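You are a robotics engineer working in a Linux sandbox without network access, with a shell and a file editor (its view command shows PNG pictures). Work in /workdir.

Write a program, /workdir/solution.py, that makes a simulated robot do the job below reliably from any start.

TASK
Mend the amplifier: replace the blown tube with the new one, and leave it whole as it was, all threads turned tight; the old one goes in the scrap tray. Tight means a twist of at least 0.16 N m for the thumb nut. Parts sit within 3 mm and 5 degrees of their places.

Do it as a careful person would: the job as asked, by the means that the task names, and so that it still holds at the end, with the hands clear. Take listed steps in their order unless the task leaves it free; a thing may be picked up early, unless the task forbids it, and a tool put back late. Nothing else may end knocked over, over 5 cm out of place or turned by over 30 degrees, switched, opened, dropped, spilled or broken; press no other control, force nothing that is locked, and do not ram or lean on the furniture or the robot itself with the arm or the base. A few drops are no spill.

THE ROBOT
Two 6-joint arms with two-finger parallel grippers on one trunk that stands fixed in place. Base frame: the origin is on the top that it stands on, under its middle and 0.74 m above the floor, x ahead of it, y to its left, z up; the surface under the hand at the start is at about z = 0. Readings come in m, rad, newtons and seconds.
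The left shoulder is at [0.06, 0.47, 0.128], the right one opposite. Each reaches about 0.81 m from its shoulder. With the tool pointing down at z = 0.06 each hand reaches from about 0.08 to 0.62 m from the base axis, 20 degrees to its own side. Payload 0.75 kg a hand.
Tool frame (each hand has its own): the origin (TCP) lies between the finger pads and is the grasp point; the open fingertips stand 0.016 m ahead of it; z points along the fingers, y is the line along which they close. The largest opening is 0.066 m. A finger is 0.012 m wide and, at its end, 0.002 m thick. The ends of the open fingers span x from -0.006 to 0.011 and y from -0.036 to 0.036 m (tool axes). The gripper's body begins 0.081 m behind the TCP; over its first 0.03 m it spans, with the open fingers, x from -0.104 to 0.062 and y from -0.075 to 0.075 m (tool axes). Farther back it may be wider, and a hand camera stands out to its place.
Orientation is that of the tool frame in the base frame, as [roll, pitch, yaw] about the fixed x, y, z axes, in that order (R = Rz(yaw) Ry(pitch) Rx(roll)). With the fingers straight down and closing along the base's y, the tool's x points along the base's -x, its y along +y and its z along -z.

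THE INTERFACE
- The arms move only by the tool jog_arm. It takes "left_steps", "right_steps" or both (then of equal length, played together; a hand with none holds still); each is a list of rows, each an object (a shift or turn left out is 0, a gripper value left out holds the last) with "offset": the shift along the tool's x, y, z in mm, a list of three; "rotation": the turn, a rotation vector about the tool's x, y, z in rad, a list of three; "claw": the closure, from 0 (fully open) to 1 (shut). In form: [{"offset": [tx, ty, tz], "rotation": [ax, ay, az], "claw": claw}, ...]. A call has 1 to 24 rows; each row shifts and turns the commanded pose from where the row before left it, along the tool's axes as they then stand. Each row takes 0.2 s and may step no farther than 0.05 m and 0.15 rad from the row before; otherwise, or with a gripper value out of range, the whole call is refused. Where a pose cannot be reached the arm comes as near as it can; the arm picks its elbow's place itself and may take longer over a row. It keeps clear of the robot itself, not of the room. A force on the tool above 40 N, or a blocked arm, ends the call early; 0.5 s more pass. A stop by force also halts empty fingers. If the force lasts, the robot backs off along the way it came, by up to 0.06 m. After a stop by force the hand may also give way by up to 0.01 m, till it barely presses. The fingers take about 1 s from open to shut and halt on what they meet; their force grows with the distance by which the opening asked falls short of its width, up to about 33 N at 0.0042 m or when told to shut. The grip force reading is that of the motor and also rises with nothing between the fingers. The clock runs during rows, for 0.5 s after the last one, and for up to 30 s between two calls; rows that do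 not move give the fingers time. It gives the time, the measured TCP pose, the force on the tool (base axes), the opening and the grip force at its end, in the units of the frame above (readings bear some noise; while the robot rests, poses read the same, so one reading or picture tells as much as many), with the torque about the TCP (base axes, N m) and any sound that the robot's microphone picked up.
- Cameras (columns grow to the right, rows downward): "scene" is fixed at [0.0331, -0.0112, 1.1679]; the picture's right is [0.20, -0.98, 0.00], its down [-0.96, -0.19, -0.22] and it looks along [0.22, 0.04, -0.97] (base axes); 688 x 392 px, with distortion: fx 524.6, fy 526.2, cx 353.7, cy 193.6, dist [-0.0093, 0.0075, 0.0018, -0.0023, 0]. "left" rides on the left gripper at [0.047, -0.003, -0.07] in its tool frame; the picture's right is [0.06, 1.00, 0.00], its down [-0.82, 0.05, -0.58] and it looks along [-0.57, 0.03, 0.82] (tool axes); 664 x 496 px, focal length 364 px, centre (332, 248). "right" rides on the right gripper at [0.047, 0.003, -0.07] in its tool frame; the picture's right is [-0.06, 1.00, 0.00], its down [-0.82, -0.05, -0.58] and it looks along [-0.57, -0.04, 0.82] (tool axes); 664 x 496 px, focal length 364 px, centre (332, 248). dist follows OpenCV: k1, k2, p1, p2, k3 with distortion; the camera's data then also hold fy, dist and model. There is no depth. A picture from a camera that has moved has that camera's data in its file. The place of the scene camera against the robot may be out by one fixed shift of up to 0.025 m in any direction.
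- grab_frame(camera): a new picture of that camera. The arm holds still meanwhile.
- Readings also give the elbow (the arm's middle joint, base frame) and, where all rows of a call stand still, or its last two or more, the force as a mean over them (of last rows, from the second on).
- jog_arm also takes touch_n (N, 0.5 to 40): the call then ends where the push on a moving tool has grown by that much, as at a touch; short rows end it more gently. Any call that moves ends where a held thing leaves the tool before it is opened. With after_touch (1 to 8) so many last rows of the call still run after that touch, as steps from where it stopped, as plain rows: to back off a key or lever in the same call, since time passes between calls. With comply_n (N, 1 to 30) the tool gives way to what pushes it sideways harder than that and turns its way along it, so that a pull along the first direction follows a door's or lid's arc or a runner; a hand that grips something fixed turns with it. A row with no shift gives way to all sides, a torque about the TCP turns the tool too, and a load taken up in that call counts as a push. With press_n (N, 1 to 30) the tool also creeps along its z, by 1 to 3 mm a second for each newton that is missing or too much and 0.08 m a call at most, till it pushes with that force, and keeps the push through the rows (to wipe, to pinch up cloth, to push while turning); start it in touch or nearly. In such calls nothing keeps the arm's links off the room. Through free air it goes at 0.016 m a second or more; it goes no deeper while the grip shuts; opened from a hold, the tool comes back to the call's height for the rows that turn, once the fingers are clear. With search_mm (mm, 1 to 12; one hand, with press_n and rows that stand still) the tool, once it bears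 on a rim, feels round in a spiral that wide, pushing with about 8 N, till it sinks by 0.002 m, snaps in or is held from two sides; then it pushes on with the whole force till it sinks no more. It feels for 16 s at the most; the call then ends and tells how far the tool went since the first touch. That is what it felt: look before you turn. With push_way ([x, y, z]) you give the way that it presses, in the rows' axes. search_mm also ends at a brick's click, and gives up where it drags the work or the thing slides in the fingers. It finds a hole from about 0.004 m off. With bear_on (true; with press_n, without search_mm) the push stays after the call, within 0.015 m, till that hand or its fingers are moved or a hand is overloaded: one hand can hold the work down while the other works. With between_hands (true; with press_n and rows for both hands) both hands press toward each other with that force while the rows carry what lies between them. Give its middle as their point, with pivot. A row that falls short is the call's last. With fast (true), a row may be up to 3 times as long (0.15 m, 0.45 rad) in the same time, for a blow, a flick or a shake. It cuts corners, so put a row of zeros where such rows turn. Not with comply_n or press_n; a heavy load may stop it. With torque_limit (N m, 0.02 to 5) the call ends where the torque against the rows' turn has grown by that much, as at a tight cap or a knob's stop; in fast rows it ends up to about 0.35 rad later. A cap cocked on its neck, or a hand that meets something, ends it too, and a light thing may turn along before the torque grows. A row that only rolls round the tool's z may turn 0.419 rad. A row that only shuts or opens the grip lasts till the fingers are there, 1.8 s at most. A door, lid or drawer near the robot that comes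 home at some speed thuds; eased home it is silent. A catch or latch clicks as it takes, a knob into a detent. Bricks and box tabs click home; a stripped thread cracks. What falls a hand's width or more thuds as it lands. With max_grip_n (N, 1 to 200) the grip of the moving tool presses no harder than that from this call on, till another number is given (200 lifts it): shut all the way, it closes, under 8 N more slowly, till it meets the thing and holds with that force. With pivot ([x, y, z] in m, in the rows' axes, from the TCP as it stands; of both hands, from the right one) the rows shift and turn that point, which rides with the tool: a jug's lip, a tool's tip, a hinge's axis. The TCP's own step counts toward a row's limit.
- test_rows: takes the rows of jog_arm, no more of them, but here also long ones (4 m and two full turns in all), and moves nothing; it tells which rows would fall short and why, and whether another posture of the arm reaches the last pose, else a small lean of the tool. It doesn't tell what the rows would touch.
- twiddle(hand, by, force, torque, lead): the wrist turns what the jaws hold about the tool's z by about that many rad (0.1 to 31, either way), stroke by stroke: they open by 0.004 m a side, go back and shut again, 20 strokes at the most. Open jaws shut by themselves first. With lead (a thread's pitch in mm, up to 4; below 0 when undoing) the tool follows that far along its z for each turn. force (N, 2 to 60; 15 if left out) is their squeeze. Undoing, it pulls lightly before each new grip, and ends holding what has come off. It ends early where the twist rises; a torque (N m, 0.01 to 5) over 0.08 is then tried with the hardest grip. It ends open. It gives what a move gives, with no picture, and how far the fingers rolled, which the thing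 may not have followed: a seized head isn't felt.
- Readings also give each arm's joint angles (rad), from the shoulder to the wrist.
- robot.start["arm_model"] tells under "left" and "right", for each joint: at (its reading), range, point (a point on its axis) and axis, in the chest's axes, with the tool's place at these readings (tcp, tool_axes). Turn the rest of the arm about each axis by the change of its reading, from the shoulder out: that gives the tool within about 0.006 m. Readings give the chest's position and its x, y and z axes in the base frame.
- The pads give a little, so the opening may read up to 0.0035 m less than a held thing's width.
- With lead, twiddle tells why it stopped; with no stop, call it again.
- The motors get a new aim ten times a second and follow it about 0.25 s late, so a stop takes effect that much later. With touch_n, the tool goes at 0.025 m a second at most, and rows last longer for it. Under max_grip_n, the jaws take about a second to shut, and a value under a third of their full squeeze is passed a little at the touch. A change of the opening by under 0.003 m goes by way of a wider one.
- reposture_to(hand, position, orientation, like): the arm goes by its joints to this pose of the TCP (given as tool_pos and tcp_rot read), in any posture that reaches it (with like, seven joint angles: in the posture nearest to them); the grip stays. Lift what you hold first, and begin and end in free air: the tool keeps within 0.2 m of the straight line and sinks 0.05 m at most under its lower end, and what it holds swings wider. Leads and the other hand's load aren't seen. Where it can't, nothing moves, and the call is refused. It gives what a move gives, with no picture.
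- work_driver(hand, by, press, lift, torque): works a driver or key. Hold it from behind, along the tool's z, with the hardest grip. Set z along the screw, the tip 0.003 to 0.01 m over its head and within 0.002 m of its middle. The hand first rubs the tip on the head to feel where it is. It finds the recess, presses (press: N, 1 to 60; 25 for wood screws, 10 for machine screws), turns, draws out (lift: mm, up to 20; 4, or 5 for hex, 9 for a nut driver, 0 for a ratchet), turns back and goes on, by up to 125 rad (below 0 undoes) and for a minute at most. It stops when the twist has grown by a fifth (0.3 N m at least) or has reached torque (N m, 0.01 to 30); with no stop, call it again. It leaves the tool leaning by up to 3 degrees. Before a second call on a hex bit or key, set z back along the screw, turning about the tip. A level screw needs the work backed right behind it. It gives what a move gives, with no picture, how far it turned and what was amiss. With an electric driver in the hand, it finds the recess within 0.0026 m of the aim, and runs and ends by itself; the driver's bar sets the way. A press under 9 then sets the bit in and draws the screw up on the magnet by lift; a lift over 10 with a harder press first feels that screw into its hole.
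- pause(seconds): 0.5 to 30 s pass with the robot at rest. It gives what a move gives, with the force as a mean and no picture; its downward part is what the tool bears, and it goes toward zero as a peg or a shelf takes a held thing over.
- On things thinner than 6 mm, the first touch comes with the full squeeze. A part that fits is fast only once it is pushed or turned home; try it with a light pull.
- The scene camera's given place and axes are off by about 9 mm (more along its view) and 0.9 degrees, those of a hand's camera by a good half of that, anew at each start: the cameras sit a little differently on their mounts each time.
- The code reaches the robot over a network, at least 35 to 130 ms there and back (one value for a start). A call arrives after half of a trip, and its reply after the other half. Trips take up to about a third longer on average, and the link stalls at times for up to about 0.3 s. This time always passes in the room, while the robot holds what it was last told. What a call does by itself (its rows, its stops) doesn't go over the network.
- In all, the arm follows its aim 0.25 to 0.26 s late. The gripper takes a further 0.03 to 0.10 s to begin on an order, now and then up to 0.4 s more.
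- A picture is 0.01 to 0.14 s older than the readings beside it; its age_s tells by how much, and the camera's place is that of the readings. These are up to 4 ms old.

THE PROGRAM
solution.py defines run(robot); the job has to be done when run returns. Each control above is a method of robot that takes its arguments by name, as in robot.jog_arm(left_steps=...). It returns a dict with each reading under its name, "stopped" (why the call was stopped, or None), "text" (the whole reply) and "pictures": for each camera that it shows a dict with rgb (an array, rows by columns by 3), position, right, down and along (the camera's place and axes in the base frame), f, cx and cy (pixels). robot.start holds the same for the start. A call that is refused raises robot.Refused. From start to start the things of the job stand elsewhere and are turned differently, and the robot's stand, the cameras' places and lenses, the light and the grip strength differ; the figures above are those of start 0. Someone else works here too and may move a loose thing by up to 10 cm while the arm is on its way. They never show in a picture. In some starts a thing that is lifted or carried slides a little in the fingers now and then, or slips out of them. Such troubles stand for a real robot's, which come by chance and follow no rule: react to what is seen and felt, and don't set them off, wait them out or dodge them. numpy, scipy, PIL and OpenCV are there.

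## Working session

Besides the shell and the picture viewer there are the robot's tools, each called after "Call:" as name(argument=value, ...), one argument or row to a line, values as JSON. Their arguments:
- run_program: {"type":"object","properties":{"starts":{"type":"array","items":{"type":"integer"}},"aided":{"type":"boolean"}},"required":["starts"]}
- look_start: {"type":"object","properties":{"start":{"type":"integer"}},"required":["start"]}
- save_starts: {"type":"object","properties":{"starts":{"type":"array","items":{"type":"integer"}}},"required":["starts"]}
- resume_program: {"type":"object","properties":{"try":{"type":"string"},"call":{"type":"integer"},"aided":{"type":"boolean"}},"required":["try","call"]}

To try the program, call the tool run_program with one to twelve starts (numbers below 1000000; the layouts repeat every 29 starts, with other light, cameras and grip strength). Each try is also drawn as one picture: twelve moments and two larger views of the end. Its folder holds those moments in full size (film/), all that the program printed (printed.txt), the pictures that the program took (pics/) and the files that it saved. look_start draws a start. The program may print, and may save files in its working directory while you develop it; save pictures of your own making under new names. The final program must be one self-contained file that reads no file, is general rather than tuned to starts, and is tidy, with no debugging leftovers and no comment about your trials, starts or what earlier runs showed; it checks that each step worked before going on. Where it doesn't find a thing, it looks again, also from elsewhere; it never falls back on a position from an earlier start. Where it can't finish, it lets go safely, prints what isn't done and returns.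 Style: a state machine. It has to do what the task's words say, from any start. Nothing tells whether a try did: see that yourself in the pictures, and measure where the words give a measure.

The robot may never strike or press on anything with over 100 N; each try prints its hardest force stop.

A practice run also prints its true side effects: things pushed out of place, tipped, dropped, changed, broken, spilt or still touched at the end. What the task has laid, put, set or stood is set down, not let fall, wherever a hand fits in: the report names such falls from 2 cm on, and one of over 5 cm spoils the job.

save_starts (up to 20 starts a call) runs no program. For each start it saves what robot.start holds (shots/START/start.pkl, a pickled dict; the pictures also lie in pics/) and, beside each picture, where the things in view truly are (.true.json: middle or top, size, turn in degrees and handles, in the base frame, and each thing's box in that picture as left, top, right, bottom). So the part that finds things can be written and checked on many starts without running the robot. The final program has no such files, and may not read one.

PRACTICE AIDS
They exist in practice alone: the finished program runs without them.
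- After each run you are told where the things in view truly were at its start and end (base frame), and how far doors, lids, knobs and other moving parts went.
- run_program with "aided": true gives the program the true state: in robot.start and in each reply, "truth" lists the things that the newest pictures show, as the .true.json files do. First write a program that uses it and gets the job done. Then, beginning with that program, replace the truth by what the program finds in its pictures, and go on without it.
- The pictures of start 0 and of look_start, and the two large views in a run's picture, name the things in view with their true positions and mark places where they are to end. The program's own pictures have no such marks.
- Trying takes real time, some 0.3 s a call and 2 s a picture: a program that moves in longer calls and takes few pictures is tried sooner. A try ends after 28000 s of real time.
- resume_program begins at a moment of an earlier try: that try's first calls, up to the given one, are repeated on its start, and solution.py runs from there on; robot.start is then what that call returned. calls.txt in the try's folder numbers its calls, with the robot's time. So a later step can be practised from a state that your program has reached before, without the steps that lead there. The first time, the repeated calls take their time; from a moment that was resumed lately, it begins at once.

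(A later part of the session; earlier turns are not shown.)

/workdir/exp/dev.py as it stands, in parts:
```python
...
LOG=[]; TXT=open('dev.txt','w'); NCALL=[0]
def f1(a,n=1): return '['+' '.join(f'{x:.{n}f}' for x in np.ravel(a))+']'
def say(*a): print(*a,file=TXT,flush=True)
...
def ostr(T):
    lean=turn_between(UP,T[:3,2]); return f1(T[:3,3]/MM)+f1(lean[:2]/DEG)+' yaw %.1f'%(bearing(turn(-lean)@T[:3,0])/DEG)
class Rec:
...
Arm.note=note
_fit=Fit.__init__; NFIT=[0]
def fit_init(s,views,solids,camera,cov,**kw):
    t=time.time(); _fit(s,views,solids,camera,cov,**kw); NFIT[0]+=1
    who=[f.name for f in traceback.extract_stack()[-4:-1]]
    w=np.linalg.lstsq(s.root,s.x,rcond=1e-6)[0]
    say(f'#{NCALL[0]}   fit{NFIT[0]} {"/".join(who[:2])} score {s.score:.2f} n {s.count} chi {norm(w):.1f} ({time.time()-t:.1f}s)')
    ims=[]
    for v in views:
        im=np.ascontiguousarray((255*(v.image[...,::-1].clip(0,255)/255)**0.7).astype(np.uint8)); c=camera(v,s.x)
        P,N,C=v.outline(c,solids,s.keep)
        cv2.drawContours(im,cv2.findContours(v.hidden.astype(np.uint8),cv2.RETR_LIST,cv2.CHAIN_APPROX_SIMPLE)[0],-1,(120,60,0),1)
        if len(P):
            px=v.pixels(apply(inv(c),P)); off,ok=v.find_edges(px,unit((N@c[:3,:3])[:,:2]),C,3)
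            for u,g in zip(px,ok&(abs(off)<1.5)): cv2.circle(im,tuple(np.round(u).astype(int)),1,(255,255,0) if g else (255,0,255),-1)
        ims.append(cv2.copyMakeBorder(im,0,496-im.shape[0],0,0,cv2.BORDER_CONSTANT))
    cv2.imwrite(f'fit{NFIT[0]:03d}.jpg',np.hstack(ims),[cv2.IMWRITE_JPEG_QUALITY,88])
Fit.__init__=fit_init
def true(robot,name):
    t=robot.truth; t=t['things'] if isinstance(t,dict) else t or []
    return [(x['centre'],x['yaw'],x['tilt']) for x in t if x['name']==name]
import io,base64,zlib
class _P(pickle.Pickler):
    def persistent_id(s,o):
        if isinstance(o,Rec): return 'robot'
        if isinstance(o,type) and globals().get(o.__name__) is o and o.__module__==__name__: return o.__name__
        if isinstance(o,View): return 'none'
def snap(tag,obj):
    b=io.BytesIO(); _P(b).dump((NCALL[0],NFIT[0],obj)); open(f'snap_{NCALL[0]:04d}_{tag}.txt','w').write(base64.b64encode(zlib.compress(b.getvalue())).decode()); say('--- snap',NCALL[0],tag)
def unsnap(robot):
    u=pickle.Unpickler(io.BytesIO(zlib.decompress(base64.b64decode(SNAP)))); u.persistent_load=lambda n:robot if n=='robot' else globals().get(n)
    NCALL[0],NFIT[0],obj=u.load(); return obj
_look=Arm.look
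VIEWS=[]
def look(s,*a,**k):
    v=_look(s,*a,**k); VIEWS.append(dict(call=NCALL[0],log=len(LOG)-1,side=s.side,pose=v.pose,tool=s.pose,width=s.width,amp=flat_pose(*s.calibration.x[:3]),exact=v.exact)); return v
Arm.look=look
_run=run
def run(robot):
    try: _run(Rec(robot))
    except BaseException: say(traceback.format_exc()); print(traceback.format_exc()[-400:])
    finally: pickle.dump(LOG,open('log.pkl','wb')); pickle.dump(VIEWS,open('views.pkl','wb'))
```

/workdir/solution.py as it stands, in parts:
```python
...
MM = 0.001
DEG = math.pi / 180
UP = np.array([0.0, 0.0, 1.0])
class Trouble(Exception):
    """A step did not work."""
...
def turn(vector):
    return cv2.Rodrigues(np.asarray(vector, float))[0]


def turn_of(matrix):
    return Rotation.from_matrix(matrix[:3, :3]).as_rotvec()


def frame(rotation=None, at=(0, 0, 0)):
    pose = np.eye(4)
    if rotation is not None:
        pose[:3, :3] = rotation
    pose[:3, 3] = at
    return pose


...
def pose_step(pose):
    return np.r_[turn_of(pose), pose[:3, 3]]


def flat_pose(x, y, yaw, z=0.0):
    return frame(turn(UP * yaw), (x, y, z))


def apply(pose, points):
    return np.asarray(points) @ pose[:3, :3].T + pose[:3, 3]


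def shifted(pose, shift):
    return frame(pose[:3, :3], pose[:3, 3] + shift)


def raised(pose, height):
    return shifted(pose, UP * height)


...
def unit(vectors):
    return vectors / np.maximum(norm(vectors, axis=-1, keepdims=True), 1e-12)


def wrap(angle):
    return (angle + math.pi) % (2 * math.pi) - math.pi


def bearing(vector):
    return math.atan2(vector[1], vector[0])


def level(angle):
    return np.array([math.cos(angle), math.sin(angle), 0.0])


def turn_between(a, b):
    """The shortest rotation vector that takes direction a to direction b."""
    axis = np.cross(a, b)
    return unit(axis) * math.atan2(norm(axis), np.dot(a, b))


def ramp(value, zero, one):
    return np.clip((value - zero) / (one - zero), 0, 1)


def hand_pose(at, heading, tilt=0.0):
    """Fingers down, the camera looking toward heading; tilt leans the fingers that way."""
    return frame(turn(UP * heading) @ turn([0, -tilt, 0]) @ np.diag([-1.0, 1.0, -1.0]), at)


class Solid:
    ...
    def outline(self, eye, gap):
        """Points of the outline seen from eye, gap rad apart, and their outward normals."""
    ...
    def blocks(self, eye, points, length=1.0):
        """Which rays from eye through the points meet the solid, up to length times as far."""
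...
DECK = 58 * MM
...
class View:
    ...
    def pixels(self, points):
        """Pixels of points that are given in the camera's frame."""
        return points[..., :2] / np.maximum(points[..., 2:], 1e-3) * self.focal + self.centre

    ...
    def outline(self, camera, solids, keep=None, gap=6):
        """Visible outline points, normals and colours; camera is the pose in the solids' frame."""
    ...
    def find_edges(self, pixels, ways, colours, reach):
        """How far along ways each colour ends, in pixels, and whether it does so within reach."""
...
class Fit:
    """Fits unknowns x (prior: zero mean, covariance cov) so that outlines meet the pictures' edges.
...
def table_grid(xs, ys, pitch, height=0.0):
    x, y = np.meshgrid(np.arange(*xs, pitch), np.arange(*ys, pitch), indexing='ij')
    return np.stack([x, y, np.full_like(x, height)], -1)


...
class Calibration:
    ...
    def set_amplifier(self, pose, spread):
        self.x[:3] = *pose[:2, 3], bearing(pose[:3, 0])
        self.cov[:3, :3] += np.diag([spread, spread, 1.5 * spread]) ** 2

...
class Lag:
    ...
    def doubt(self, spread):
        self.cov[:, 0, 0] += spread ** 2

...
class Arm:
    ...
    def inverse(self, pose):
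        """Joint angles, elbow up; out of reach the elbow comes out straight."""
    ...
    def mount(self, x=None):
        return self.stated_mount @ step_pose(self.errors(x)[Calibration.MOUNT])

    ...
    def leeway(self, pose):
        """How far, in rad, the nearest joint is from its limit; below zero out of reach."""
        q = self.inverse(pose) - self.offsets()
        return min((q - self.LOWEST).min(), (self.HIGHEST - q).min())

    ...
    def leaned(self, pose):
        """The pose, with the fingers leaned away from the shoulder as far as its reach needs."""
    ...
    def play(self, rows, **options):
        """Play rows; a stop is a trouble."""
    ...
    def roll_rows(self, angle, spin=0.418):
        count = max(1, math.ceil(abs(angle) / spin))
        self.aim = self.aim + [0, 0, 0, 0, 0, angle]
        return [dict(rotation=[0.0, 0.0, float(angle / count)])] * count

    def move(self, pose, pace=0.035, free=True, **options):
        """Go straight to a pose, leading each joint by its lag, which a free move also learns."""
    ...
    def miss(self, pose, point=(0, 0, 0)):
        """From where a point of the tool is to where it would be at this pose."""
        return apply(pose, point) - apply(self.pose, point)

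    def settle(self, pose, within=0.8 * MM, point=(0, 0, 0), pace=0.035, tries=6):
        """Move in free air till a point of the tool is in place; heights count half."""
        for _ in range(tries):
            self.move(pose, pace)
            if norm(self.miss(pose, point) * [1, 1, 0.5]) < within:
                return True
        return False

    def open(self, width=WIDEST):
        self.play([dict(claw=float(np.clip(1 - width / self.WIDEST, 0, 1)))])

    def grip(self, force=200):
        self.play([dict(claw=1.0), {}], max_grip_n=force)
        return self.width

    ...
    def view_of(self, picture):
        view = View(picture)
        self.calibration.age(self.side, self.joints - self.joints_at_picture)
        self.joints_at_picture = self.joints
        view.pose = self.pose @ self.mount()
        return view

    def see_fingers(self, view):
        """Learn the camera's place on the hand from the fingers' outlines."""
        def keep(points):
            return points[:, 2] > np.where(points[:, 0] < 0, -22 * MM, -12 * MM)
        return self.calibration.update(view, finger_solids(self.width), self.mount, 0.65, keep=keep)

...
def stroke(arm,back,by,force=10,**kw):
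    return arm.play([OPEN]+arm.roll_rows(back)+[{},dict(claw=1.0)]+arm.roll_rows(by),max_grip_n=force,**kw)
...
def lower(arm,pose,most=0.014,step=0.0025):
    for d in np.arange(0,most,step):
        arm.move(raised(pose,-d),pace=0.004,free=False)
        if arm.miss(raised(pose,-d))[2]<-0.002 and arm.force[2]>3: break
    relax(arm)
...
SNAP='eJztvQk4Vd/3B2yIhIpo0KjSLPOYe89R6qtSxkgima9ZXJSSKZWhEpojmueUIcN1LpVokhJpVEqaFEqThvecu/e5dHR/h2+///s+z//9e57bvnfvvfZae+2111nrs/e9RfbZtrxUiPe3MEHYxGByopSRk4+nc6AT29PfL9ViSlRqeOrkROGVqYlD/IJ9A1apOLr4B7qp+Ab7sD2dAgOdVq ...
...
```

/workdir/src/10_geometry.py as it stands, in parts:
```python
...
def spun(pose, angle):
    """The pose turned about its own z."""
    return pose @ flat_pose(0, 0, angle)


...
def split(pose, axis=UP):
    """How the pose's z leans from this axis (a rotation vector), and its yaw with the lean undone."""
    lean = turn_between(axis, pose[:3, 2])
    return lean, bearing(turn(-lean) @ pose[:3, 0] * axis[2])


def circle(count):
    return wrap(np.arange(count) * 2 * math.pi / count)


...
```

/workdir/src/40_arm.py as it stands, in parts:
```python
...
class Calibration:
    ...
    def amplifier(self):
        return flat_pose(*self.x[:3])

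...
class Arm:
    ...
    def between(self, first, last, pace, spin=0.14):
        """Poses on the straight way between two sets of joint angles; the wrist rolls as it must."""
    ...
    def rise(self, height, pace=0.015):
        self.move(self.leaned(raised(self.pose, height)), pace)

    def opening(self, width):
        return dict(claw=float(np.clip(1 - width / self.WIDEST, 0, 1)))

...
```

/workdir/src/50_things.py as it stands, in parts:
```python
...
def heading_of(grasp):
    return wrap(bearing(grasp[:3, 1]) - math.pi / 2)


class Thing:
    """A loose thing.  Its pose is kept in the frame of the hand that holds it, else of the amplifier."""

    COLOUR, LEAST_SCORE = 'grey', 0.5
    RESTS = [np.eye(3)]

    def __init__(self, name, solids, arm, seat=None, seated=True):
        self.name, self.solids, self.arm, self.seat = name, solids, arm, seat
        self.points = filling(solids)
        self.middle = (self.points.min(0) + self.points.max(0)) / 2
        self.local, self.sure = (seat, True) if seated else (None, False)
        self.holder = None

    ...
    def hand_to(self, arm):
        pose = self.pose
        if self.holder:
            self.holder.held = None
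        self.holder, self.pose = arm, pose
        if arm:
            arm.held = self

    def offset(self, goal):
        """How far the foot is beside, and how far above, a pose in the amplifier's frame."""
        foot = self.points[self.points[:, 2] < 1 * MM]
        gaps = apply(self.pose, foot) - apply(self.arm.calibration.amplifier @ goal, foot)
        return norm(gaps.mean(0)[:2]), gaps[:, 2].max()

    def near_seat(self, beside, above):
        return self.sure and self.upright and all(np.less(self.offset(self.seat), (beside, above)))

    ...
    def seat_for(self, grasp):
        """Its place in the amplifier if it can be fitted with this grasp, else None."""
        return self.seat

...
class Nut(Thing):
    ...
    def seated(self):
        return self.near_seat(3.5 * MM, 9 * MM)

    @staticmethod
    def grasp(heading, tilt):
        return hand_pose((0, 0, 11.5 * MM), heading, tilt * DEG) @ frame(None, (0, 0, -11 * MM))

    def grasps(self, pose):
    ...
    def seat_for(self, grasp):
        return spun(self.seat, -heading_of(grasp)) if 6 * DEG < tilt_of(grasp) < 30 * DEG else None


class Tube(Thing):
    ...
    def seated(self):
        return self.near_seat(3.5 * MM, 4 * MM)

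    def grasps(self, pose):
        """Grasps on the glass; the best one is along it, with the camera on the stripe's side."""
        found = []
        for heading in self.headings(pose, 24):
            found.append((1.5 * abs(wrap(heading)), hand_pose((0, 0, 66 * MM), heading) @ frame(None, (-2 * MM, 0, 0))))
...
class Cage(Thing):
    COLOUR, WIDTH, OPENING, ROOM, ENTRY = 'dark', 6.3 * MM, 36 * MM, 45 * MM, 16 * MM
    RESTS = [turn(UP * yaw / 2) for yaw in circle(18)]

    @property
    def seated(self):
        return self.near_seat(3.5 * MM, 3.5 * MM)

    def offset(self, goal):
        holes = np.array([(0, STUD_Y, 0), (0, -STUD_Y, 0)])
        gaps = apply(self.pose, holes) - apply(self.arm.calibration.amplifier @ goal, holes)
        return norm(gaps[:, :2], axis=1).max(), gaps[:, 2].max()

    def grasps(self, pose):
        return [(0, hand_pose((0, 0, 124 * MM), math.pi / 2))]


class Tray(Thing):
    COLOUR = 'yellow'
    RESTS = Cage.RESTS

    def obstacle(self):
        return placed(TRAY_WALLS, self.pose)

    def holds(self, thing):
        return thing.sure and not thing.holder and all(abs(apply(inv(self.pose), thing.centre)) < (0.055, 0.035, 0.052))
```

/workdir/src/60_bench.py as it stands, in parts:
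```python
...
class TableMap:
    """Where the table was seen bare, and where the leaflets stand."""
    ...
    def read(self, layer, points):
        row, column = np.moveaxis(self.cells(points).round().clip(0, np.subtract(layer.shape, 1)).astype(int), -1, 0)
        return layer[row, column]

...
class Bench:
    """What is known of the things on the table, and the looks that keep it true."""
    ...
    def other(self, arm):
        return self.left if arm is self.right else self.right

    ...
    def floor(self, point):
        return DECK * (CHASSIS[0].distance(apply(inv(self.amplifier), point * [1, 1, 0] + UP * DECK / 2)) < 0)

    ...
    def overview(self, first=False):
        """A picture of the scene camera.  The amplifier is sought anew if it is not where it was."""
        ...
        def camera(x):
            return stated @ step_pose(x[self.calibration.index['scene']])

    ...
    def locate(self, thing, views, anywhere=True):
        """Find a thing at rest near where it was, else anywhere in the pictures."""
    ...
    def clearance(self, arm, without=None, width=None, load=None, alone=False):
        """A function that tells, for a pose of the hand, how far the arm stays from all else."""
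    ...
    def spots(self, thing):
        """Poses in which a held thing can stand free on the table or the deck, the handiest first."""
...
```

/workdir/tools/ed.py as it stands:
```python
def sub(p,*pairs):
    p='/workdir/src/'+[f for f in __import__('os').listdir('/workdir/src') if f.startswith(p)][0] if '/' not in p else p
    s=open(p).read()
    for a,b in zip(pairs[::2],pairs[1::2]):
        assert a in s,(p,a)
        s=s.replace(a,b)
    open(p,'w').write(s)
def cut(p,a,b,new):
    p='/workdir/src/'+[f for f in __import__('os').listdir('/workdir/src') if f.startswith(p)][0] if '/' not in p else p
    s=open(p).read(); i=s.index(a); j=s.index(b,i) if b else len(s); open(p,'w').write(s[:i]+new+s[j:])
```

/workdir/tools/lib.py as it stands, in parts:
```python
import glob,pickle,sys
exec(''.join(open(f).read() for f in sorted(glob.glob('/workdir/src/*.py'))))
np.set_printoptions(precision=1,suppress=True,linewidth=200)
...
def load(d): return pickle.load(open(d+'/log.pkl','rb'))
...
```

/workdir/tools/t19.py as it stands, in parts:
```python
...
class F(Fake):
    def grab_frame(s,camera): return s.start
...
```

```bash
cd /workdir && cat > src/70_moves.py <<'E'
# ---------------------------------------------------------------- ways

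class Pilot:
    """Takes the hands about the bench without touching anything."""

    SNUG, AMPLE = 8 * MM, 22 * MM

    def __init__(self, bench):
        self.bench = bench

    def allows(self, arm, pose, room):
        """Whether the hand can come down to this pose."""
        return (min(arm.leeway(pose), arm.leeway(raised(pose, 0.015))) > 0.01 and room(pose) > self.SNUG
                and room(arm.leaned(raised(pose, 0.06))) > self.SNUG)

    def ways(self, arm, goal):
        """Lists of poses that lead to the goal: straight, then ever higher, then by the arm's base."""
        yield [goal]
        lowest = max(arm.pose[2, 3], goal[2, 3])
        for reach, height in itertools.product((1.0, 0.33), np.arange(lowest, max(lowest + 0.01, 0.4), 0.025)):
            ends = []
            for pose in (arm.pose, goal):
                out = (pose[:3, 3] - arm.shoulder) * [1, 1, 0]
                ends.append([raised(pose, height - pose[2, 3])])
                ends[-1].append(shifted(ends[-1][0], unit(out) * min(reach - norm(out), 0)))
            yield [arm.leaned(pose) for pose in ends[0] + ends[1][::-1]] + [goal]

    def travel(self, arm, goal):
        room = self.bench.clearance(arm, arm.held, load=arm.held)
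        ends = [(pose[:3, 3], min(room(pose), self.AMPLE) - 3 * MM) for pose in (arm.pose, goal)]

        def clear(pose):
            need = min(self.AMPLE, *(margin + 0.15 * norm(pose[:2, 3] - at[:2]) for at, margin in ends))
            return arm.leeway(pose) > -0.04 and room(pose) >= need

        for way in self.ways(arm, goal):
            joints = [arm.inverse(pose) for pose in (arm.pose, *way)]
            legs = [(a, b, pose) for a, b, pose in zip(joints, joints[1:], way) if norm(a - b) > 1e-3]
            if all(clear(pose) for a, b, _ in legs for pose in arm.between(a, b, 0.02)):
                for *_, pose in legs:
                    arm.move(pose, 0.025 if arm.held else 0.04)
                return
        raise Trouble(f'the {arm.side} hand has no free way')

    def stow(self, arm):
        """Bring an empty hand back in front of its own base."""
        rest = hand_pose((0.22, arm.shoulder[1], 0.28), 0)
        if not arm.held and norm(arm.miss(rest)) > 0.04:
            self.travel(arm, rest)

    def go(self, arm, pose):
        self.stow(self.bench.other(arm))
        self.travel(arm, arm.leaned(pose))

    def vantage(self, point, arms, target=None, distance=0.2, dislike=lambda heading: 0):
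        """An arm, and a pose from which its camera has a point in plain sight."""
        aim = frame(None, (distance * math.sin(18 * DEG) - 0.047, 0, 0.069 - distance * math.cos(18 * DEG)))
        options = []
        for arm, heading, tilt in itertools.product(arms, circle(18), (-15, 0, 15, 30, 45)):
            pose = hand_pose(point, heading, tilt * DEG) @ aim
            if arm.leeway(pose) > 0.03:
                effort = abs(arm.inverse(pose) - arm.joints) @ [0.5, 0.5, 0.3, 0.1, 0.1, 0.1]
                options.append((effort + abs(tilt - 15) / 30 + dislike(heading), arm, pose))
        rooms = {arm: self.bench.clearance(arm, arm.held, load=arm.held, alone=not self.bench.other(arm).held) for arm in arms}
        solids = self.bench.solids(target) + [s for arm in self.bench.arms if arm not in arms for s in arm.solids()]
        for _, arm, pose in sorted(options, key=lambda option: option[0]):
            eye = (pose @ arm.mount())[:3, 3]
            if not any(s.blocks(eye, point[None], 0.9)[0] for s in solids) and rooms[arm](pose) > self.AMPLE:
                return arm, pose
        return None, None

    def look_at(self, point, **wishes):
        """A picture of a point by an empty hand, or None if neither can get it."""
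        arm, pose = self.vantage(point, [arm for arm in self.bench.arms if not arm.held], **wishes)
        if arm is None:
            return None
        self.go(arm, pose)
        if arm.width < 0.055:
            arm.open()
        return self.bench.look(arm)


E
cat > src/80_job.py <<'E'
# ---------------------------------------------------------------- the job

class Job:
    """The state machine.  Each state is a method that returns the next one."""

    MOST_VISITS, MOST_TROUBLES = 14, 25
    TIGHT_TORQUE = 0.27

    def __init__(self, robot):
        self.robot, self.bench = robot, Bench(robot)
        self.pilot = Pilot(self.bench)
        self.state, self.thing, self.surveyed = self.survey, None, False
        self.visits = collections.Counter()
        self.troubles = []

    def step(self):
        self.visits[self.state.__name__, self.thing] += 1
        try:
            if self.state != self.choose and self.tries >= self.MOST_VISITS:
                self.troubles.append(f'the step {self.state.__name__} keeps failing')
                self.state = self.give_up
            self.state = self.state()
        except (Trouble, self.robot.Refused) as trouble:
            self.troubles.append(str(trouble))
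            self.state = self.recover if len(self.troubles) < self.MOST_TROUBLES else self.give_up

    @property
    def tries(self):
        """How often this state has run for this thing before."""
        return self.visits[self.state.__name__, self.thing] - 1

    # ---- what to do next

    def pending(self):
        """What is left to do, in order, as (thing, what it needs)."""
        bench = self.bench
        work = []
        if not bench.new.seated:
            work += [(nut, 'taking off') for nut in bench.nuts if nut.seated or nut.holder or not nut.sure]
            if bench.cage.holder or not bench.cage.sure or bench.floor(bench.cage.centre):
                work.append((bench.cage, 'taking off'))
        if bench.tray.local is None or not bench.tray.holds(bench.old):
            work.append((bench.old, 'scrapping'))
        for thing in (bench.new, bench.cage, *bench.nuts[::-1]):
            if thing.holder or not thing.done:
                work.append((thing, 'fitting'))
        return work

    def choose(self):
        bench = self.bench
        if not self.surveyed:
            return self.survey
        work = self.pending()
        if not work:
            return self.finish
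        self.thing, need = next((job for job in work if job[0].holder), work[0])
        thing = self.thing
        if thing.holder:
            if need == 'scrapping':
                return self.scrap
            if need == 'fitting' and self.can_fit(thing.holder, inv(thing.local)):
                return {Nut: self.start_nut, Tube: self.plug_in, Cage: self.fit_cage}[type(thing)]
            return self.set_aside
        self.thing = next((other for other in bench.things if other.local is None), thing)
        if not self.thing.sure:
            return self.find
        if thing in bench.nuts and thing.seated and thing.turns > 0:
            if need == 'taking off':
                return self.undo_nut if thing.turns > 0.55 else self.lift_nut
            return self.wind_nut if thing.turns < THREAD_TURNS else self.tighten_nut
        return self.pick

    def can_fit(self, arm, grasp):
        """Whether this arm, with this grasp, can put the thing in its place."""
        thing = self.thing
        seat = thing.seat_for(grasp)
        if arm is not thing.arm or seat is None:
            return False
        return arm.leeway(raised(self.bench.amplifier @ seat @ grasp, thing.ENTRY)) > -0.03

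    # ---- looking

    def survey(self):
        """Find the amplifier, calibrate both arms on it and note the tray and the new tube."""
        bench, views = self.bench, []
        if not bench.overview(first=True).exact:
            for arm in bench.arms:
                arm.move(arm.leaned(hand_pose((0.22, arm.shoulder[1], 0.33), 0)))
            raise Trouble('the amplifier is not in sight')
        for arm, side in ((bench.right, -1), (bench.left, 1)):
            arm.see_fingers(arm.view_of(self.robot.grab_frame(camera=arm.side)['pictures'][arm.side]))
            for heading in (0, 1.6, 3.0):
                place = apply(bench.amplifier, (0.04, 0.03 + 0.07 * side, 0.27))
                self.pilot.go(arm, hand_pose(place, -side * heading, -0.25))
                views.append(bench.look(arm))
            if sum(view.exact for view in views[-3:]) < 2:
                raise Trouble(f'the {arm.side} camera does not find the amplifier')
        self.pilot.stow(bench.left)
        views = [view for view in (*views, bench.overview()) if view.exact]
        for thing in (bench.tray, bench.new):
            bench.locate(thing, views)
        self.surveyed = True
        return self.choose

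    def sweep(self, thing):
        """Pictures that may show a thing: the scene camera's, then the hands' from place to place."""
        bench = self.bench
        for arm in bench.arms:
            self.pilot.stow(arm)
        scene = bench.overview()
        yield [scene]
        last = bench.amplifier[:3, 3] if thing.local is None else thing.centre
        for point in sorted(table_grid((0, 0.5), (-0.4, 0.45), 0.16).reshape(-1, 3), key=lambda p: norm(p - last)):
            view = self.pilot.look_at(point + UP * (bench.floor(point) + 0.02), target=thing, distance=0.33)
            if view:
                yield [scene, view]

    def inspect(self, thing):
        """Look at a thing from near by and from several sides, till its pose is sure."""
        views, headings = [], []

        def dislike(heading):
            return sum(3 * ramp(abs(wrap(heading - used)), 2.0, 0) for used in headings)

        for _ in range(4):
            view = self.pilot.look_at(thing.centre, target=thing, distance=thing.SIGHT, dislike=dislike)
            if not view or not self.bench.locate(thing, views[-1:] + [view]):
                return False
            views.append(view)
            headings.append(bearing(view.pose[:3, 2]))
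            if len(views) > 1 and (thing is not self.bench.new or thing.marked or not thing.upright):
                break
        return True

    def find(self):
        thing = self.thing
        thing.sure = (thing.local is not None and self.inspect(thing)
                      or any(self.bench.locate(thing, views) and self.inspect(thing) for views in self.sweep(thing)))
        if not thing.sure:
            raise Trouble(f'the {thing.name} is nowhere to be seen')
        return self.choose

    # ---- carrying

    def plan_grasp(self, pose, arms):
        """The best arm and grasp for the thing at this pose; one that serves to fit it comes first."""
        thing, options = self.thing, []
        for arm, (cost, grasp) in itertools.product(arms, thing.grasps(pose)):
            turning = norm(turn_of(inv(arm.pose) @ pose @ grasp))
            options.append((cost + 0.3 * turning + 10 * (not self.can_fit(arm, grasp)) + (arm is not thing.arm), arm, grasp))
        rooms = {arm: self.bench.clearance(arm, thing, thing.OPENING, alone=True) for arm in arms}
        return next(((arm, grasp) for _, arm, grasp in sorted(options, key=lambda option: option[0])
                     if self.pilot.allows(arm, pose @ grasp, rooms[arm])), (None, None))

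    def pick(self):
        bench, thing = self.bench, self.thing
        arm, grasp = self.plan_grasp(thing.pose, bench.arms)
        if arm is None:
            thing.sure = False
            raise Trouble(f'no hand can get at the {thing.name}')
        planned = thing.pose @ grasp
        top = apply(thing.pose, thing.points)[:, 2].max()
        self.pilot.go(arm, raised(planned, top + 0.04 - planned[2, 3]))
        arm.open(thing.OPENING)
        thing.sure = bench.locate(thing, [bench.look(arm)])
        change = pose_step(inv(planned) @ thing.pose @ grasp)
        if not thing.sure or norm(change[3:]) > 8 * MM or norm(change[:3]) > 12 * DEG:
            thing.sure &= norm(change[3:]) < 15 * MM
            return self.choose
        pose = thing.pose @ grasp
        arm.settle(arm.leaned(raised(pose, top + 0.02 - pose[2, 3])), 2 * MM, tries=2)
        arm.settle(pose, 1 * MM, tries=3)
        if norm(arm.miss(pose)) > 5 * MM:
            raise Trouble(f'the hand does not get down to the {thing.name}')
        arm.grip()
        if abs(arm.width - thing.WIDTH) > 4 * MM:
            thing.sure = False
            raise Trouble(f'the fingers did not get the {thing.name}')
        thing.pose = shifted(thing.pose, -arm.pose[:3, 1] * (arm.pose[:3, 1] @ arm.miss(pose)))
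        lift = 0.11 if thing is bench.cage and bench.floor(thing.centre) else 0.028
        thing.hand_to(arm)
        arm.lag.doubt(0.008)
        arm.move(arm.leaned(raised(pose, 0.018)), 4 * MM, free=False)
        arm.move(arm.leaned(raised(pose, lift)), 0.012)
        self.gauge()
        return self.choose

    def gauge(self, watcher=None):
        """Measure how the thing sits in the hand, if need be with the other hand's camera too."""
        views = [self.bench.look(arm) for arm in (self.thing.holder, watcher) if arm]
        if not self.bench.gauge(self.thing, views):
            raise Trouble(f'the {self.thing.name} cannot be made out in the hand')
        return views[0]

    def hand_for(self, goal):
        """The hand's pose that holds the thing at a pose in the amplifier's frame."""
        return self.bench.amplifier @ goal @ inv(self.thing.local)

    def steady(self, goal, within, watcher=None):
        """Hold the thing at a pose in the amplifier's frame, correcting by sight."""
        thing, arm = self.thing, self.thing.holder
        for _ in range(4):
            arm.settle(self.hand_for(goal), 0.8 * within, thing.local[:3, 3])
            view = self.gauge(watcher)
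            leaning = norm(turn_between(thing.pose[:3, 2], (self.bench.amplifier @ goal)[:3, 2]))
            if thing.offset(goal)[0] < within and leaning < 2 * DEG:
                break
        return view

    def let_go(self, height):
        """Open, withdraw and see where the thing has come to rest."""
        thing, arm = self.thing, self.thing.holder
        arm.open(thing.OPENING)
        arm.rise(height, 0.012)
        thing.sure = self.bench.locate(thing, [self.bench.look(arm)], anywhere=False)

    def plan_spot(self):
        """A free place, in the amplifier's frame, from which the thing's own arm can fit it later."""
        bench, thing, arm = self.bench, self.thing, self.thing.holder
        room = bench.clearance(arm, thing, thing.OPENING, alone=True)
        later = bench.clearance(thing.arm, thing, thing.OPENING, alone=True)
        grasps = [grasp for cost, grasp in thing.grasps(np.eye(4)) if cost < 0.1]
        for spot in bench.spots(thing):
            poses = [spun(spot, yaw) for yaw in circle(1 if thing is bench.cage else 24)]
            for pose in sorted(poses, key=lambda pose: norm(arm.inverse(pose @ inv(thing.local)) - arm.joints)):
                if (self.pilot.allows(arm, pose @ inv(thing.local), room)
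                        and any(self.pilot.allows(thing.arm, pose @ grasp, later) for grasp in grasps)):
                    return inv(bench.amplifier) @ pose
        raise Trouble(f'there is no free place for the {thing.name}')

    def set_aside(self):
        """Stand the held thing on a free spot."""
        arm = self.thing.holder
        self.bench.overview()
        spot = self.plan_spot()
        self.pilot.go(arm, self.hand_for(raised(spot, 0.025)))
        self.steady(raised(spot, 7 * MM), 2.5 * MM)
        arm.lower(self.hand_for(raised(spot, 7 * MM)), 0.022)
        self.let_go(0.05)
        if self.thing is self.bench.new:
            self.thing.sure &= self.thing.marked
        return self.choose

    # ---- tubes

    def plan_scrapping(self):
        """A pose, in the amplifier's frame, in which the held tube lies nearly flat in the tray."""
        bench, tube, arm = self.bench, self.thing, self.thing.holder
        room = bench.clearance(arm, tube, tube.OPENING, tube, alone=True)
        options = []
        for heading, slope, ahead in itertools.product(circle(24), range(0, 46, 3), (0, 10, 20, -10)):
            pose = flat_pose(0, 0, heading) @ frame(turn([0, (slope - 90) * DEG, 0]))
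            pose = spun(pose, -heading_of(inv(tube.local)))
            pose[:3, 3] = level(heading) * ahead * MM - apply(pose, tube.middle)
            pose = bench.tray.pose @ raised(pose, TRAY_FLOOR - apply(pose, tube.points)[:, 2].min())
            options.append((slope / 10 + abs(math.sin(heading)) + abs(ahead) / 30, pose))
        for _, pose in sorted(options, key=lambda option: option[0]):
            if self.pilot.allows(arm, pose @ inv(tube.local), room):
                return inv(bench.amplifier) @ pose
        raise Trouble('the hand cannot get into the scrap tray')

    def scrap(self):
        """Lay the blown tube in the tray, while the other hand's camera watches."""
        bench, tube, arm = self.bench, self.thing, self.thing.holder
        scene = bench.overview()
        for thing in (bench.tray, bench.new):
            bench.locate(thing, [scene], anywhere=thing is bench.tray)
        place, planned = self.plan_scrapping(), bench.tray.centre
        self.pilot.go(arm, self.hand_for(raised(place, 0.06)))
        view = self.pilot.look_at(planned, target=bench.tray, distance=Tray.SIGHT) or bench.overview()
        if not bench.locate(bench.tray, [view]):
            raise Trouble('the scrap tray is not in sight')
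        if norm(bench.tray.centre - planned) > 0.015:
            return self.choose
        self.gauge()
        pose = self.hand_for(raised(self.plan_scrapping(), 7 * MM))
        arm.settle(pose, 3 * MM, tries=2)
        arm.lower(pose, 0.022)
        arm.open(tube.WIDTH + 8 * MM)
        arm.rise(0.09)
        self.pilot.stow(arm)
        tube.sure = bench.locate(tube, [bench.look(bench.other(arm))])
        return self.choose

    def plug_in(self):
        """Press the new tube into its socket, red stripe to red mark."""
        tube, arm = self.thing, self.thing.holder
        self.pilot.go(arm, self.hand_for(raised(tube.seat, 0.045)))
        self.gauge()
        self.steady(raised(tube.seat, tube.ENTRY), 1 * MM)
        arm.play([{}] * 8, may_stop=True, press_n=12, search_mm=3 + min(self.tries, 2), push_way=(-arm.pose[2, :3]).tolist())
        self.gauge()
        if tube.seated:
            self.let_go(0.045)
        else:
            arm.rise(0.03, 5 * MM)
        return self.choose

    # ---- cage

    def fit_cage(self):
        """Lower the cage over the tubes till the studs come through its flange."""
        bench, cage, arm = self.bench, self.thing, self.thing.holder
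        watcher = bench.other(arm)
        if not cage.near_seat(0.012, 0.12):
            self.pilot.go(arm, self.hand_for(raised(cage.seat, 0.11)))
        self.pilot.look_at(apply(bench.amplifier, (-0.02, 0.1, DECK + 0.02)), target=cage,
                           dislike=lambda heading: 2 * abs(wrap(heading - bench.calibration.x[2] + 0.8)))
        if cage.offset(cage.seat)[1] > 0.06:
            self.steady(raised(cage.seat, 0.1), 3 * MM, watcher)
        over = raised(shifted(cage.seat, self.grope()), cage.ENTRY)
        self.steady(over, 1 * MM, watcher)
        arm.lower(self.hand_for(over), cage.ENTRY + 0.01)
        self.gauge(watcher)
        if cage.seated:
            self.let_go(0.05)
        else:
            arm.move(self.hand_for(over), 4 * MM, free=False)
        return self.choose

    def grope(self):
        """A small shift that differs from try to try."""
        return level(2.4 * self.tries) * 0.7 * MM * math.sqrt(max(self.tries - 1, 0))

    # ---- thumb nuts

    def straddle(self):
        """Put the open fingers round the nut on its stud, leaning away from the cage."""
        bench, nut, arm = self.bench, self.thing, self.thing.arm
        grasp = next((g for g in (nut.grasp(0, tilt) for tilt in range(15, 30)) if self.can_fit(arm, g)), None)
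        if grasp is None:
            raise Trouble(f'the {nut.name} is out of reach')

        def pose():
            return frame((bench.amplifier @ nut.seat)[:3, :3], nut.pose[:3, 3]) @ grasp

        if norm(arm.miss(pose())) > 0.015:
            self.pilot.go(arm, raised(pose(), 0.03))
            arm.open(nut.OPENING)
        nut.sure = bench.locate(nut, [bench.look(arm)], anywhere=False)
        if not nut.seated:
            raise Trouble(f'the {nut.name} is not on its stud')
        arm.settle(pose(), 1 * MM, tries=3)
        return arm

    def undo_nut(self):
        """Turn the nut back by up to six half turns, but not off the end of its thread."""
        nut, arm = self.thing, self.straddle()
        back = math.pi / 2
        if nut.tight:
            nut.tight = False
            arm.stroke(math.pi / 4, -3 * math.pi / 4, HARD)
            nut.turns, back = nut.turns - 3 / 8, math.pi
        for _ in range(min(6, int(2 * nut.turns - 0.1))):
            arm.stroke(back, -math.pi, LIGHT)
            nut.turns, back = nut.turns - 0.5, math.pi
        arm.play([arm.opening(nut.OPENING)] + arm.roll_rows(math.pi / 2))
        return self.choose

    def lift_nut(self):
        """A last quarter turn and a light pull: the nut comes along, or needs more."""
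        nut, arm = self.thing, self.straddle()
        arm.stroke(math.pi / 2, -math.pi / 2, FIRM)
        arm.grip()
        start = arm.pose
        nut.hand_to(arm)
        for height in (4 * MM, 8 * MM, 12 * MM):
            arm.move(raised(start, height), 4 * MM, free=False)
            if arm.miss(raised(start, height))[2] > 4.5 * MM and arm.force[2] < -6:
                arm.move(start, 4 * MM, free=False)
                arm.open(nut.OPENING)
                return self.choose
        arm.rise(0.015)
        self.gauge()
        nut.turns = 0
        return self.choose

    def start_nut(self):
        """Set the held nut on its stud and give it the first quarter turn."""
        nut, arm = self.thing, self.thing.holder
        seat = nut.seat_for(inv(nut.local))
        if not nut.near_seat(0.012, 0.04):
            self.pilot.go(arm, self.hand_for(raised(seat, 0.03)))
            self.gauge()
        over = raised(shifted(seat, self.grope()), nut.ENTRY)
        self.steady(over, 0.9 * MM)
        arm.lower(self.hand_for(over), 0.02)
        self.gauge()
        if nut.near_seat(2.5 * MM, 7.8 * MM):
            arm.play([dict(claw=1.0)] + arm.roll_rows(math.pi / 2), max_grip_n=LIGHT)
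            nut.turns = 0.25
            arm.open(nut.OPENING)
            arm.play(arm.roll_rows(-math.pi / 2))
        else:
            arm.move(self.hand_for(over), 4 * MM, free=False)
        return self.choose

    def wind_nut(self):
        """Turn the nut down by up to five half turns, or till it meets the flange."""
        nut, arm = self.thing, self.straddle()
        back = -math.pi / 2
        for _ in range(5):
            arm.stroke(back, math.pi, LIGHT)
            nut.turns, back = min(nut.turns + 0.5, THREAD_TURNS - 0.1), -math.pi
            if arm.torque[2] > 0.13:
                nut.turns = THREAD_TURNS
                break
        arm.play([arm.opening(nut.OPENING)] + arm.roll_rows(-math.pi / 2))
        return self.choose

    def tighten_nut(self):
        """Turn on in small steps with a hard grip till the twist is well over what is asked."""
        nut, arm = self.thing, self.straddle()
        arm.stroke(-0.3, 0.03, HARD)
        torques = [0.0]
        while len(torques) < 22 and np.mean(torques[-2:]) < self.TIGHT_TORQUE:
            arm.play(arm.roll_rows(0.03) + [{}] * 3)
            torques.append(arm.torque[2])
        arm.open(nut.OPENING)
        arm.rise(0.03, 0.01)
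        nut.sure = self.bench.locate(nut, [self.bench.look(arm)], anywhere=False)
        nut.tight = np.sort(torques)[-2:].mean() > 0.85 * self.TIGHT_TORQUE and nut.near_seat(3 * MM, 2.5 * MM)
        if not nut.tight:
            nut.turns = THREAD_TURNS - 0.1
        return self.choose

    # ---- endings

    def withdraw(self, arm):
        """Lift a hand out of whatever it is in, letting go of all but a thing that it carries."""
        if not arm.held:
            arm.open(max(arm.width, min(arm.width + 0.012, 0.04)))
        if arm.pose[2, 3] < 0.22:
            arm.rise(0.04, 0.008)

    def recover(self):
        for arm in self.bench.arms:
            self.withdraw(arm)
        if self.surveyed:
            self.bench.calibration.set_amplifier(self.bench.amplifier, 2 * MM)
            self.bench.overview()
        return self.choose

    def finish(self):
        for arm in self.bench.arms:
            self.pilot.stow(arm)
        print('The amplifier is mended and the blown tube is in the scrap tray.')

    def give_up(self):
        """Put down what is held, clear the hands and tell what is not done."""
        for arm in self.bench.arms:
            try:
                if arm.held:
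                    arm.lower(arm.pose, arm.pose[2, 3])
                    arm.open(arm.held.OPENING)
                self.withdraw(arm)
                self.pilot.stow(arm)
            except (Trouble, self.robot.Refused) as trouble:
                print(f'The {arm.side} hand could not be cleared: {trouble}.')
        print(f'Stopped because {self.troubles[-1]}.')
        for thing, need in self.pending():
            print(f'Not done: {need} the {thing.name}.')


def run(robot):
    job = Job(robot)
    while job.state:
        job.step()
E
python3 - <<'E'
exec(open('/workdir/tools/ed.py').read())
sub('50',"    COLOUR, LEAST_SCORE = 'grey', 0.5\n","    COLOUR, LEAST_SCORE, SIGHT = 'grey', 0.5, 0.19\n",
"""        return self.near_seat(3.5 * MM, 9 * MM)
""","""        return self.near_seat(3.5 * MM, 9 * MM)

    @property
    def done(self):
        return self.tight
""","""        return self.near_seat(3.5 * MM, 4 * MM)
""","""        return self.near_seat(3.5 * MM, 4 * MM)

    @property
    def done(self):
        return self.near_seat(2.5 * MM, 3 * MM) and self.marked and abs(split(self.local)[1]) < 3.5 * DEG
""","""        return self.near_seat(3.5 * MM, 3.5 * MM)
""","""        return self.near_seat(3.5 * MM, 3.5 * MM)

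    done = seated
""","""    RESTS = [turn(UP * yaw / 2) for yaw in circle(18)]""","""    RESTS, SIGHT = [turn(UP * yaw / 2) for yaw in circle(18)], 0.3""",
"    RESTS = Cage.RESTS","    RESTS, SIGHT = Cage.RESTS, 0.26")
p='/workdir/exp/dev.py'
cut(p,'_fit=Fit.__init__','def true(','''_fit=Fit.__init__; NFIT=[0]
def fit_init(s,views,solids,camera,cov,*a,**kw):
    t=time.time(); _fit(s,views,solids,camera,cov,*a,**kw); NFIT[0]+=1; s.no=NFIT[0]
    who=[f.name for f in traceback.extract_stack()[-5:-1]]
    s.chi=norm(np.linalg.lstsq(s.root,s.x,rcond=1e-6)[0])
    if who[-1]=='update': say(f'#{NCALL[0]}   f{s.no} {who[-3]}/{who[-2]} {s.score:.2f} n{s.count} chi{s.chi:.1f}'); draw(s)
def draw(s):
    ims=[]
    for v in s.views[-2:]:
        im=np.ascontiguousarray((255*(v.image[...,::-1].clip(0,255)/255)**0.7).astype(np.uint8)); c=s.camera(v,s.x)
        P,N,C=v.outline(c,s.solids,s.others,s.keep)
        cv2.drawContours(im,cv2.findContours(v.hidden.astype(np.uint8),cv2.RETR_LIST,cv2.CHAIN_APPROX_SIMPLE)[0],-1,(120,60,0),1)
        if len(P):
            px=v.pixels(apply(inv(c),P)); off,ok=v.find_edges(px,unit((N@c[:3,:3])[:,:2]),C,3)
            for u,g in zip(px,ok&(abs(off)<1.5)): cv2.circle(im,tuple(np.round(u).astype(int)),1,(255,255,0) if g else (255,0,255),-1)
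        ims.append(cv2.copyMakeBorder(im,0,496-im.shape[0],0,0,cv2.BORDER_CONSTANT)[:,:664])
    cv2.imwrite(f'fit{s.no:03d}.jpg',np.hstack(ims),[cv2.IMWRITE_JPEG_QUALITY,85])
Fit.__init__=fit_init
_ft=fit_thing; FITS=[]
def fit_thing(*a,**k):
    f=_ft(*a,**k); FITS.append(f); return f
def versus(b,th):
    t=b.robot.truth; t=t['things'] if isinstance(t,dict) else t or []
    n={'cage':'tube cage'}.get(th.name,th.name.replace('left ','').replace('right ',''))
    for x in t:
        if x['name']=='tube amplifier': AMP0[:]=np.r_[np.subtract(x['centre'][:2],(.034,0)),0]
    c=apply(inv(b.amplifier),th.centre)
    m=[(norm(x['centre']-AMP0-c),'TRUE-est'+f1((x['centre']-AMP0-c)/MM)+' yaw %.0f tilt %.0f'%(x['yaw']+90,x['tilt'])) for x in t if x['name']==n]
    return min(m)[1] if m else ''
AMP0=np.zeros(3)
def watch(name):
    old=getattr(Bench,name)
    def f(b,th,views,*a,**k):
        FITS.clear(); t=time.time(); before=None if th.local is None else th.local.copy(); CASES.append((NCALL[0],name,th.name,[v.no for v in views],k,dumps(b)))
        r=old(b,th,views,*a,**k)
        fit=(min(FITS,key=lambda f:norm(f.pose[:3,3]-th.pose[:3,3])) if r else max(FITS,key=lambda f:f.score)) if FITS else None
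        if fit: draw(fit)
        d=pose_step(inv(before)@th.local) if r and before is not None else np.zeros(6)
        say(f'#{NCALL[0]}   {name} {th.name}:','ok' if r else 'FAIL',fit and f'f{fit.no} {fit.score:.2f}/{fit.merit:.2f} n{fit.count} of{len(FITS)}',ostr(inv(b.amplifier)@th.pose)+' d%.1fmm %.1fdeg'%(norm(d[3:])/MM,norm(d[:3])/DEG)+(' unmarked' if not getattr(th,'marked',1) else '')+' '+versus(b,th) if r else '',f'({time.time()-t:.1f}s)')
        return r
    setattr(Bench,name,f)
CASES=[]; watch('locate'); watch('gauge')
''')
cut(p,'def true(',None,'''import io,base64,zlib
class _P(pickle.Pickler):
    def persistent_id(s,o):
        if isinstance(o,Rec): return 'robot'
        if isinstance(o,type) and globals().get(o.__name__) is o and o.__module__==__name__: return o.__name__
        if isinstance(o,View): return 'none'
        if isinstance(o,np.ndarray) and o.shape==GRID.shape: return 'GRID'
        if isinstance(o,list):
            for n in ('NUT','CAGE','OLD_TUBE','NEW_TUBE','TRAY'):
                if o is globals()[n]: return n
GRID=TableMap().grid
def dumps(obj):
    b=io.BytesIO(); _P(b).dump(obj); return zlib.compress(b.getvalue())
def unsnap(robot):
    u=pickle.Unpickler(io.BytesIO(zlib.decompress(base64.b64decode(SNAP)))); u.persistent_load=lambda n:robot if n=='robot' else globals().get(n)
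    NCALL[0],NFIT[0],AMP0[:],obj=u.load(); return obj
VIEWS=[]; SNAPS=[]
def record(name):
    old=getattr(Bench,name)
    def f(b,*a,**k):
        CASES.append((NCALL[0]+1,name,a[0].side if a else 'scene',[len(VIEWS)],k,dumps(b)))
        v=old(b,*a,**k); v.no=len(VIEWS); side=a[0].side if a else 'scene'
        VIEWS.append(dict(call=NCALL[0],log=len(LOG)-1,side=side,pose=v.pose,amp=b.amplifier,exact=v.exact,hid=zlib.compress(v.hidden.tobytes()))); return v
    setattr(Bench,name,f)
record('look'); record('overview')
def run(robot):
    robot=Rec(robot)
    try:
        job=unsnap(robot) if 'SNAP' in globals() else Job(robot)
        if 'PREP' in globals(): PREP(job)
        while job.state:
            name=job.state.__name__; n=len(job.troubles)
            if name!='choose':
                say(f'=== #{NCALL[0]} {name} {job.thing and job.thing.name}'); SNAPS.append((NCALL[0],name,dumps((NCALL[0],NFIT[0],AMP0,job))))
                if 'STOP' in globals() and STOP(job): break
            job.step()
            for t in job.troubles[n:]: say('!!! TROUBLE',t); print('!',NCALL[0],t[:70])
    except BaseException: say('!!! CRASH',traceback.format_exc()); print(traceback.format_exc()[-300:])
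    finally:
        for n,kw,o in LOG:
            for p in (o.get('pictures') or {}).values():
                if p['rgb'].ndim==3: p['rgb']=cv2.imencode('.jpg',p['rgb'],[cv2.IMWRITE_JPEG_QUALITY,96,cv2.IMWRITE_JPEG_SAMPLING_FACTOR,cv2.IMWRITE_JPEG_SAMPLING_FACTOR_444])[1].ravel()
        pickle.dump(LOG,open('log.pkl','wb')); pickle.dump(dict(views=VIEWS,snaps=SNAPS,cases=CASES),open('dev.pkl','wb'))
''')
E
cat > tools/build <<'E'
#!/usr/bin/env python3
# build [final] | build [RUN CALL] [-x 'python code'] : dev build
import sys,glob,pickle,base64,py_compile
a=sys.argv[1:]; s=''.join(open(f).read() for f in sorted(glob.glob('/workdir/src/*.py')))
if a!=['final']:
    if '-x' in a: i=a.index('-x'); s+='\n'+a[i+1]+'\n'; a=a[:i]
    if a:
        S=[x for x in pickle.load(open(glob.glob(f'/workdir/runs/{a[0]}')[0]+'/dev.pkl','rb'))['snaps'] if x[0]==int(a[1])][0]; print(S[:2]); s+=f"SNAP='{base64.b64encode(S[2]).decode()}'\n"
    s+=open('/workdir/exp/dev.py').read()
open('/workdir/solution.py','w').write(s); py_compile.compile('/workdir/solution.py',doraise=True)
E
tools/build && python3 -m pyflakes solution.py 2>&1 | head; df -h /workdir | tail -1; du -sh runs
```

```text
python3.13: No module named pyflakes
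/dev/vda        252G  2.2G   79G   3% /
674M	runs
```

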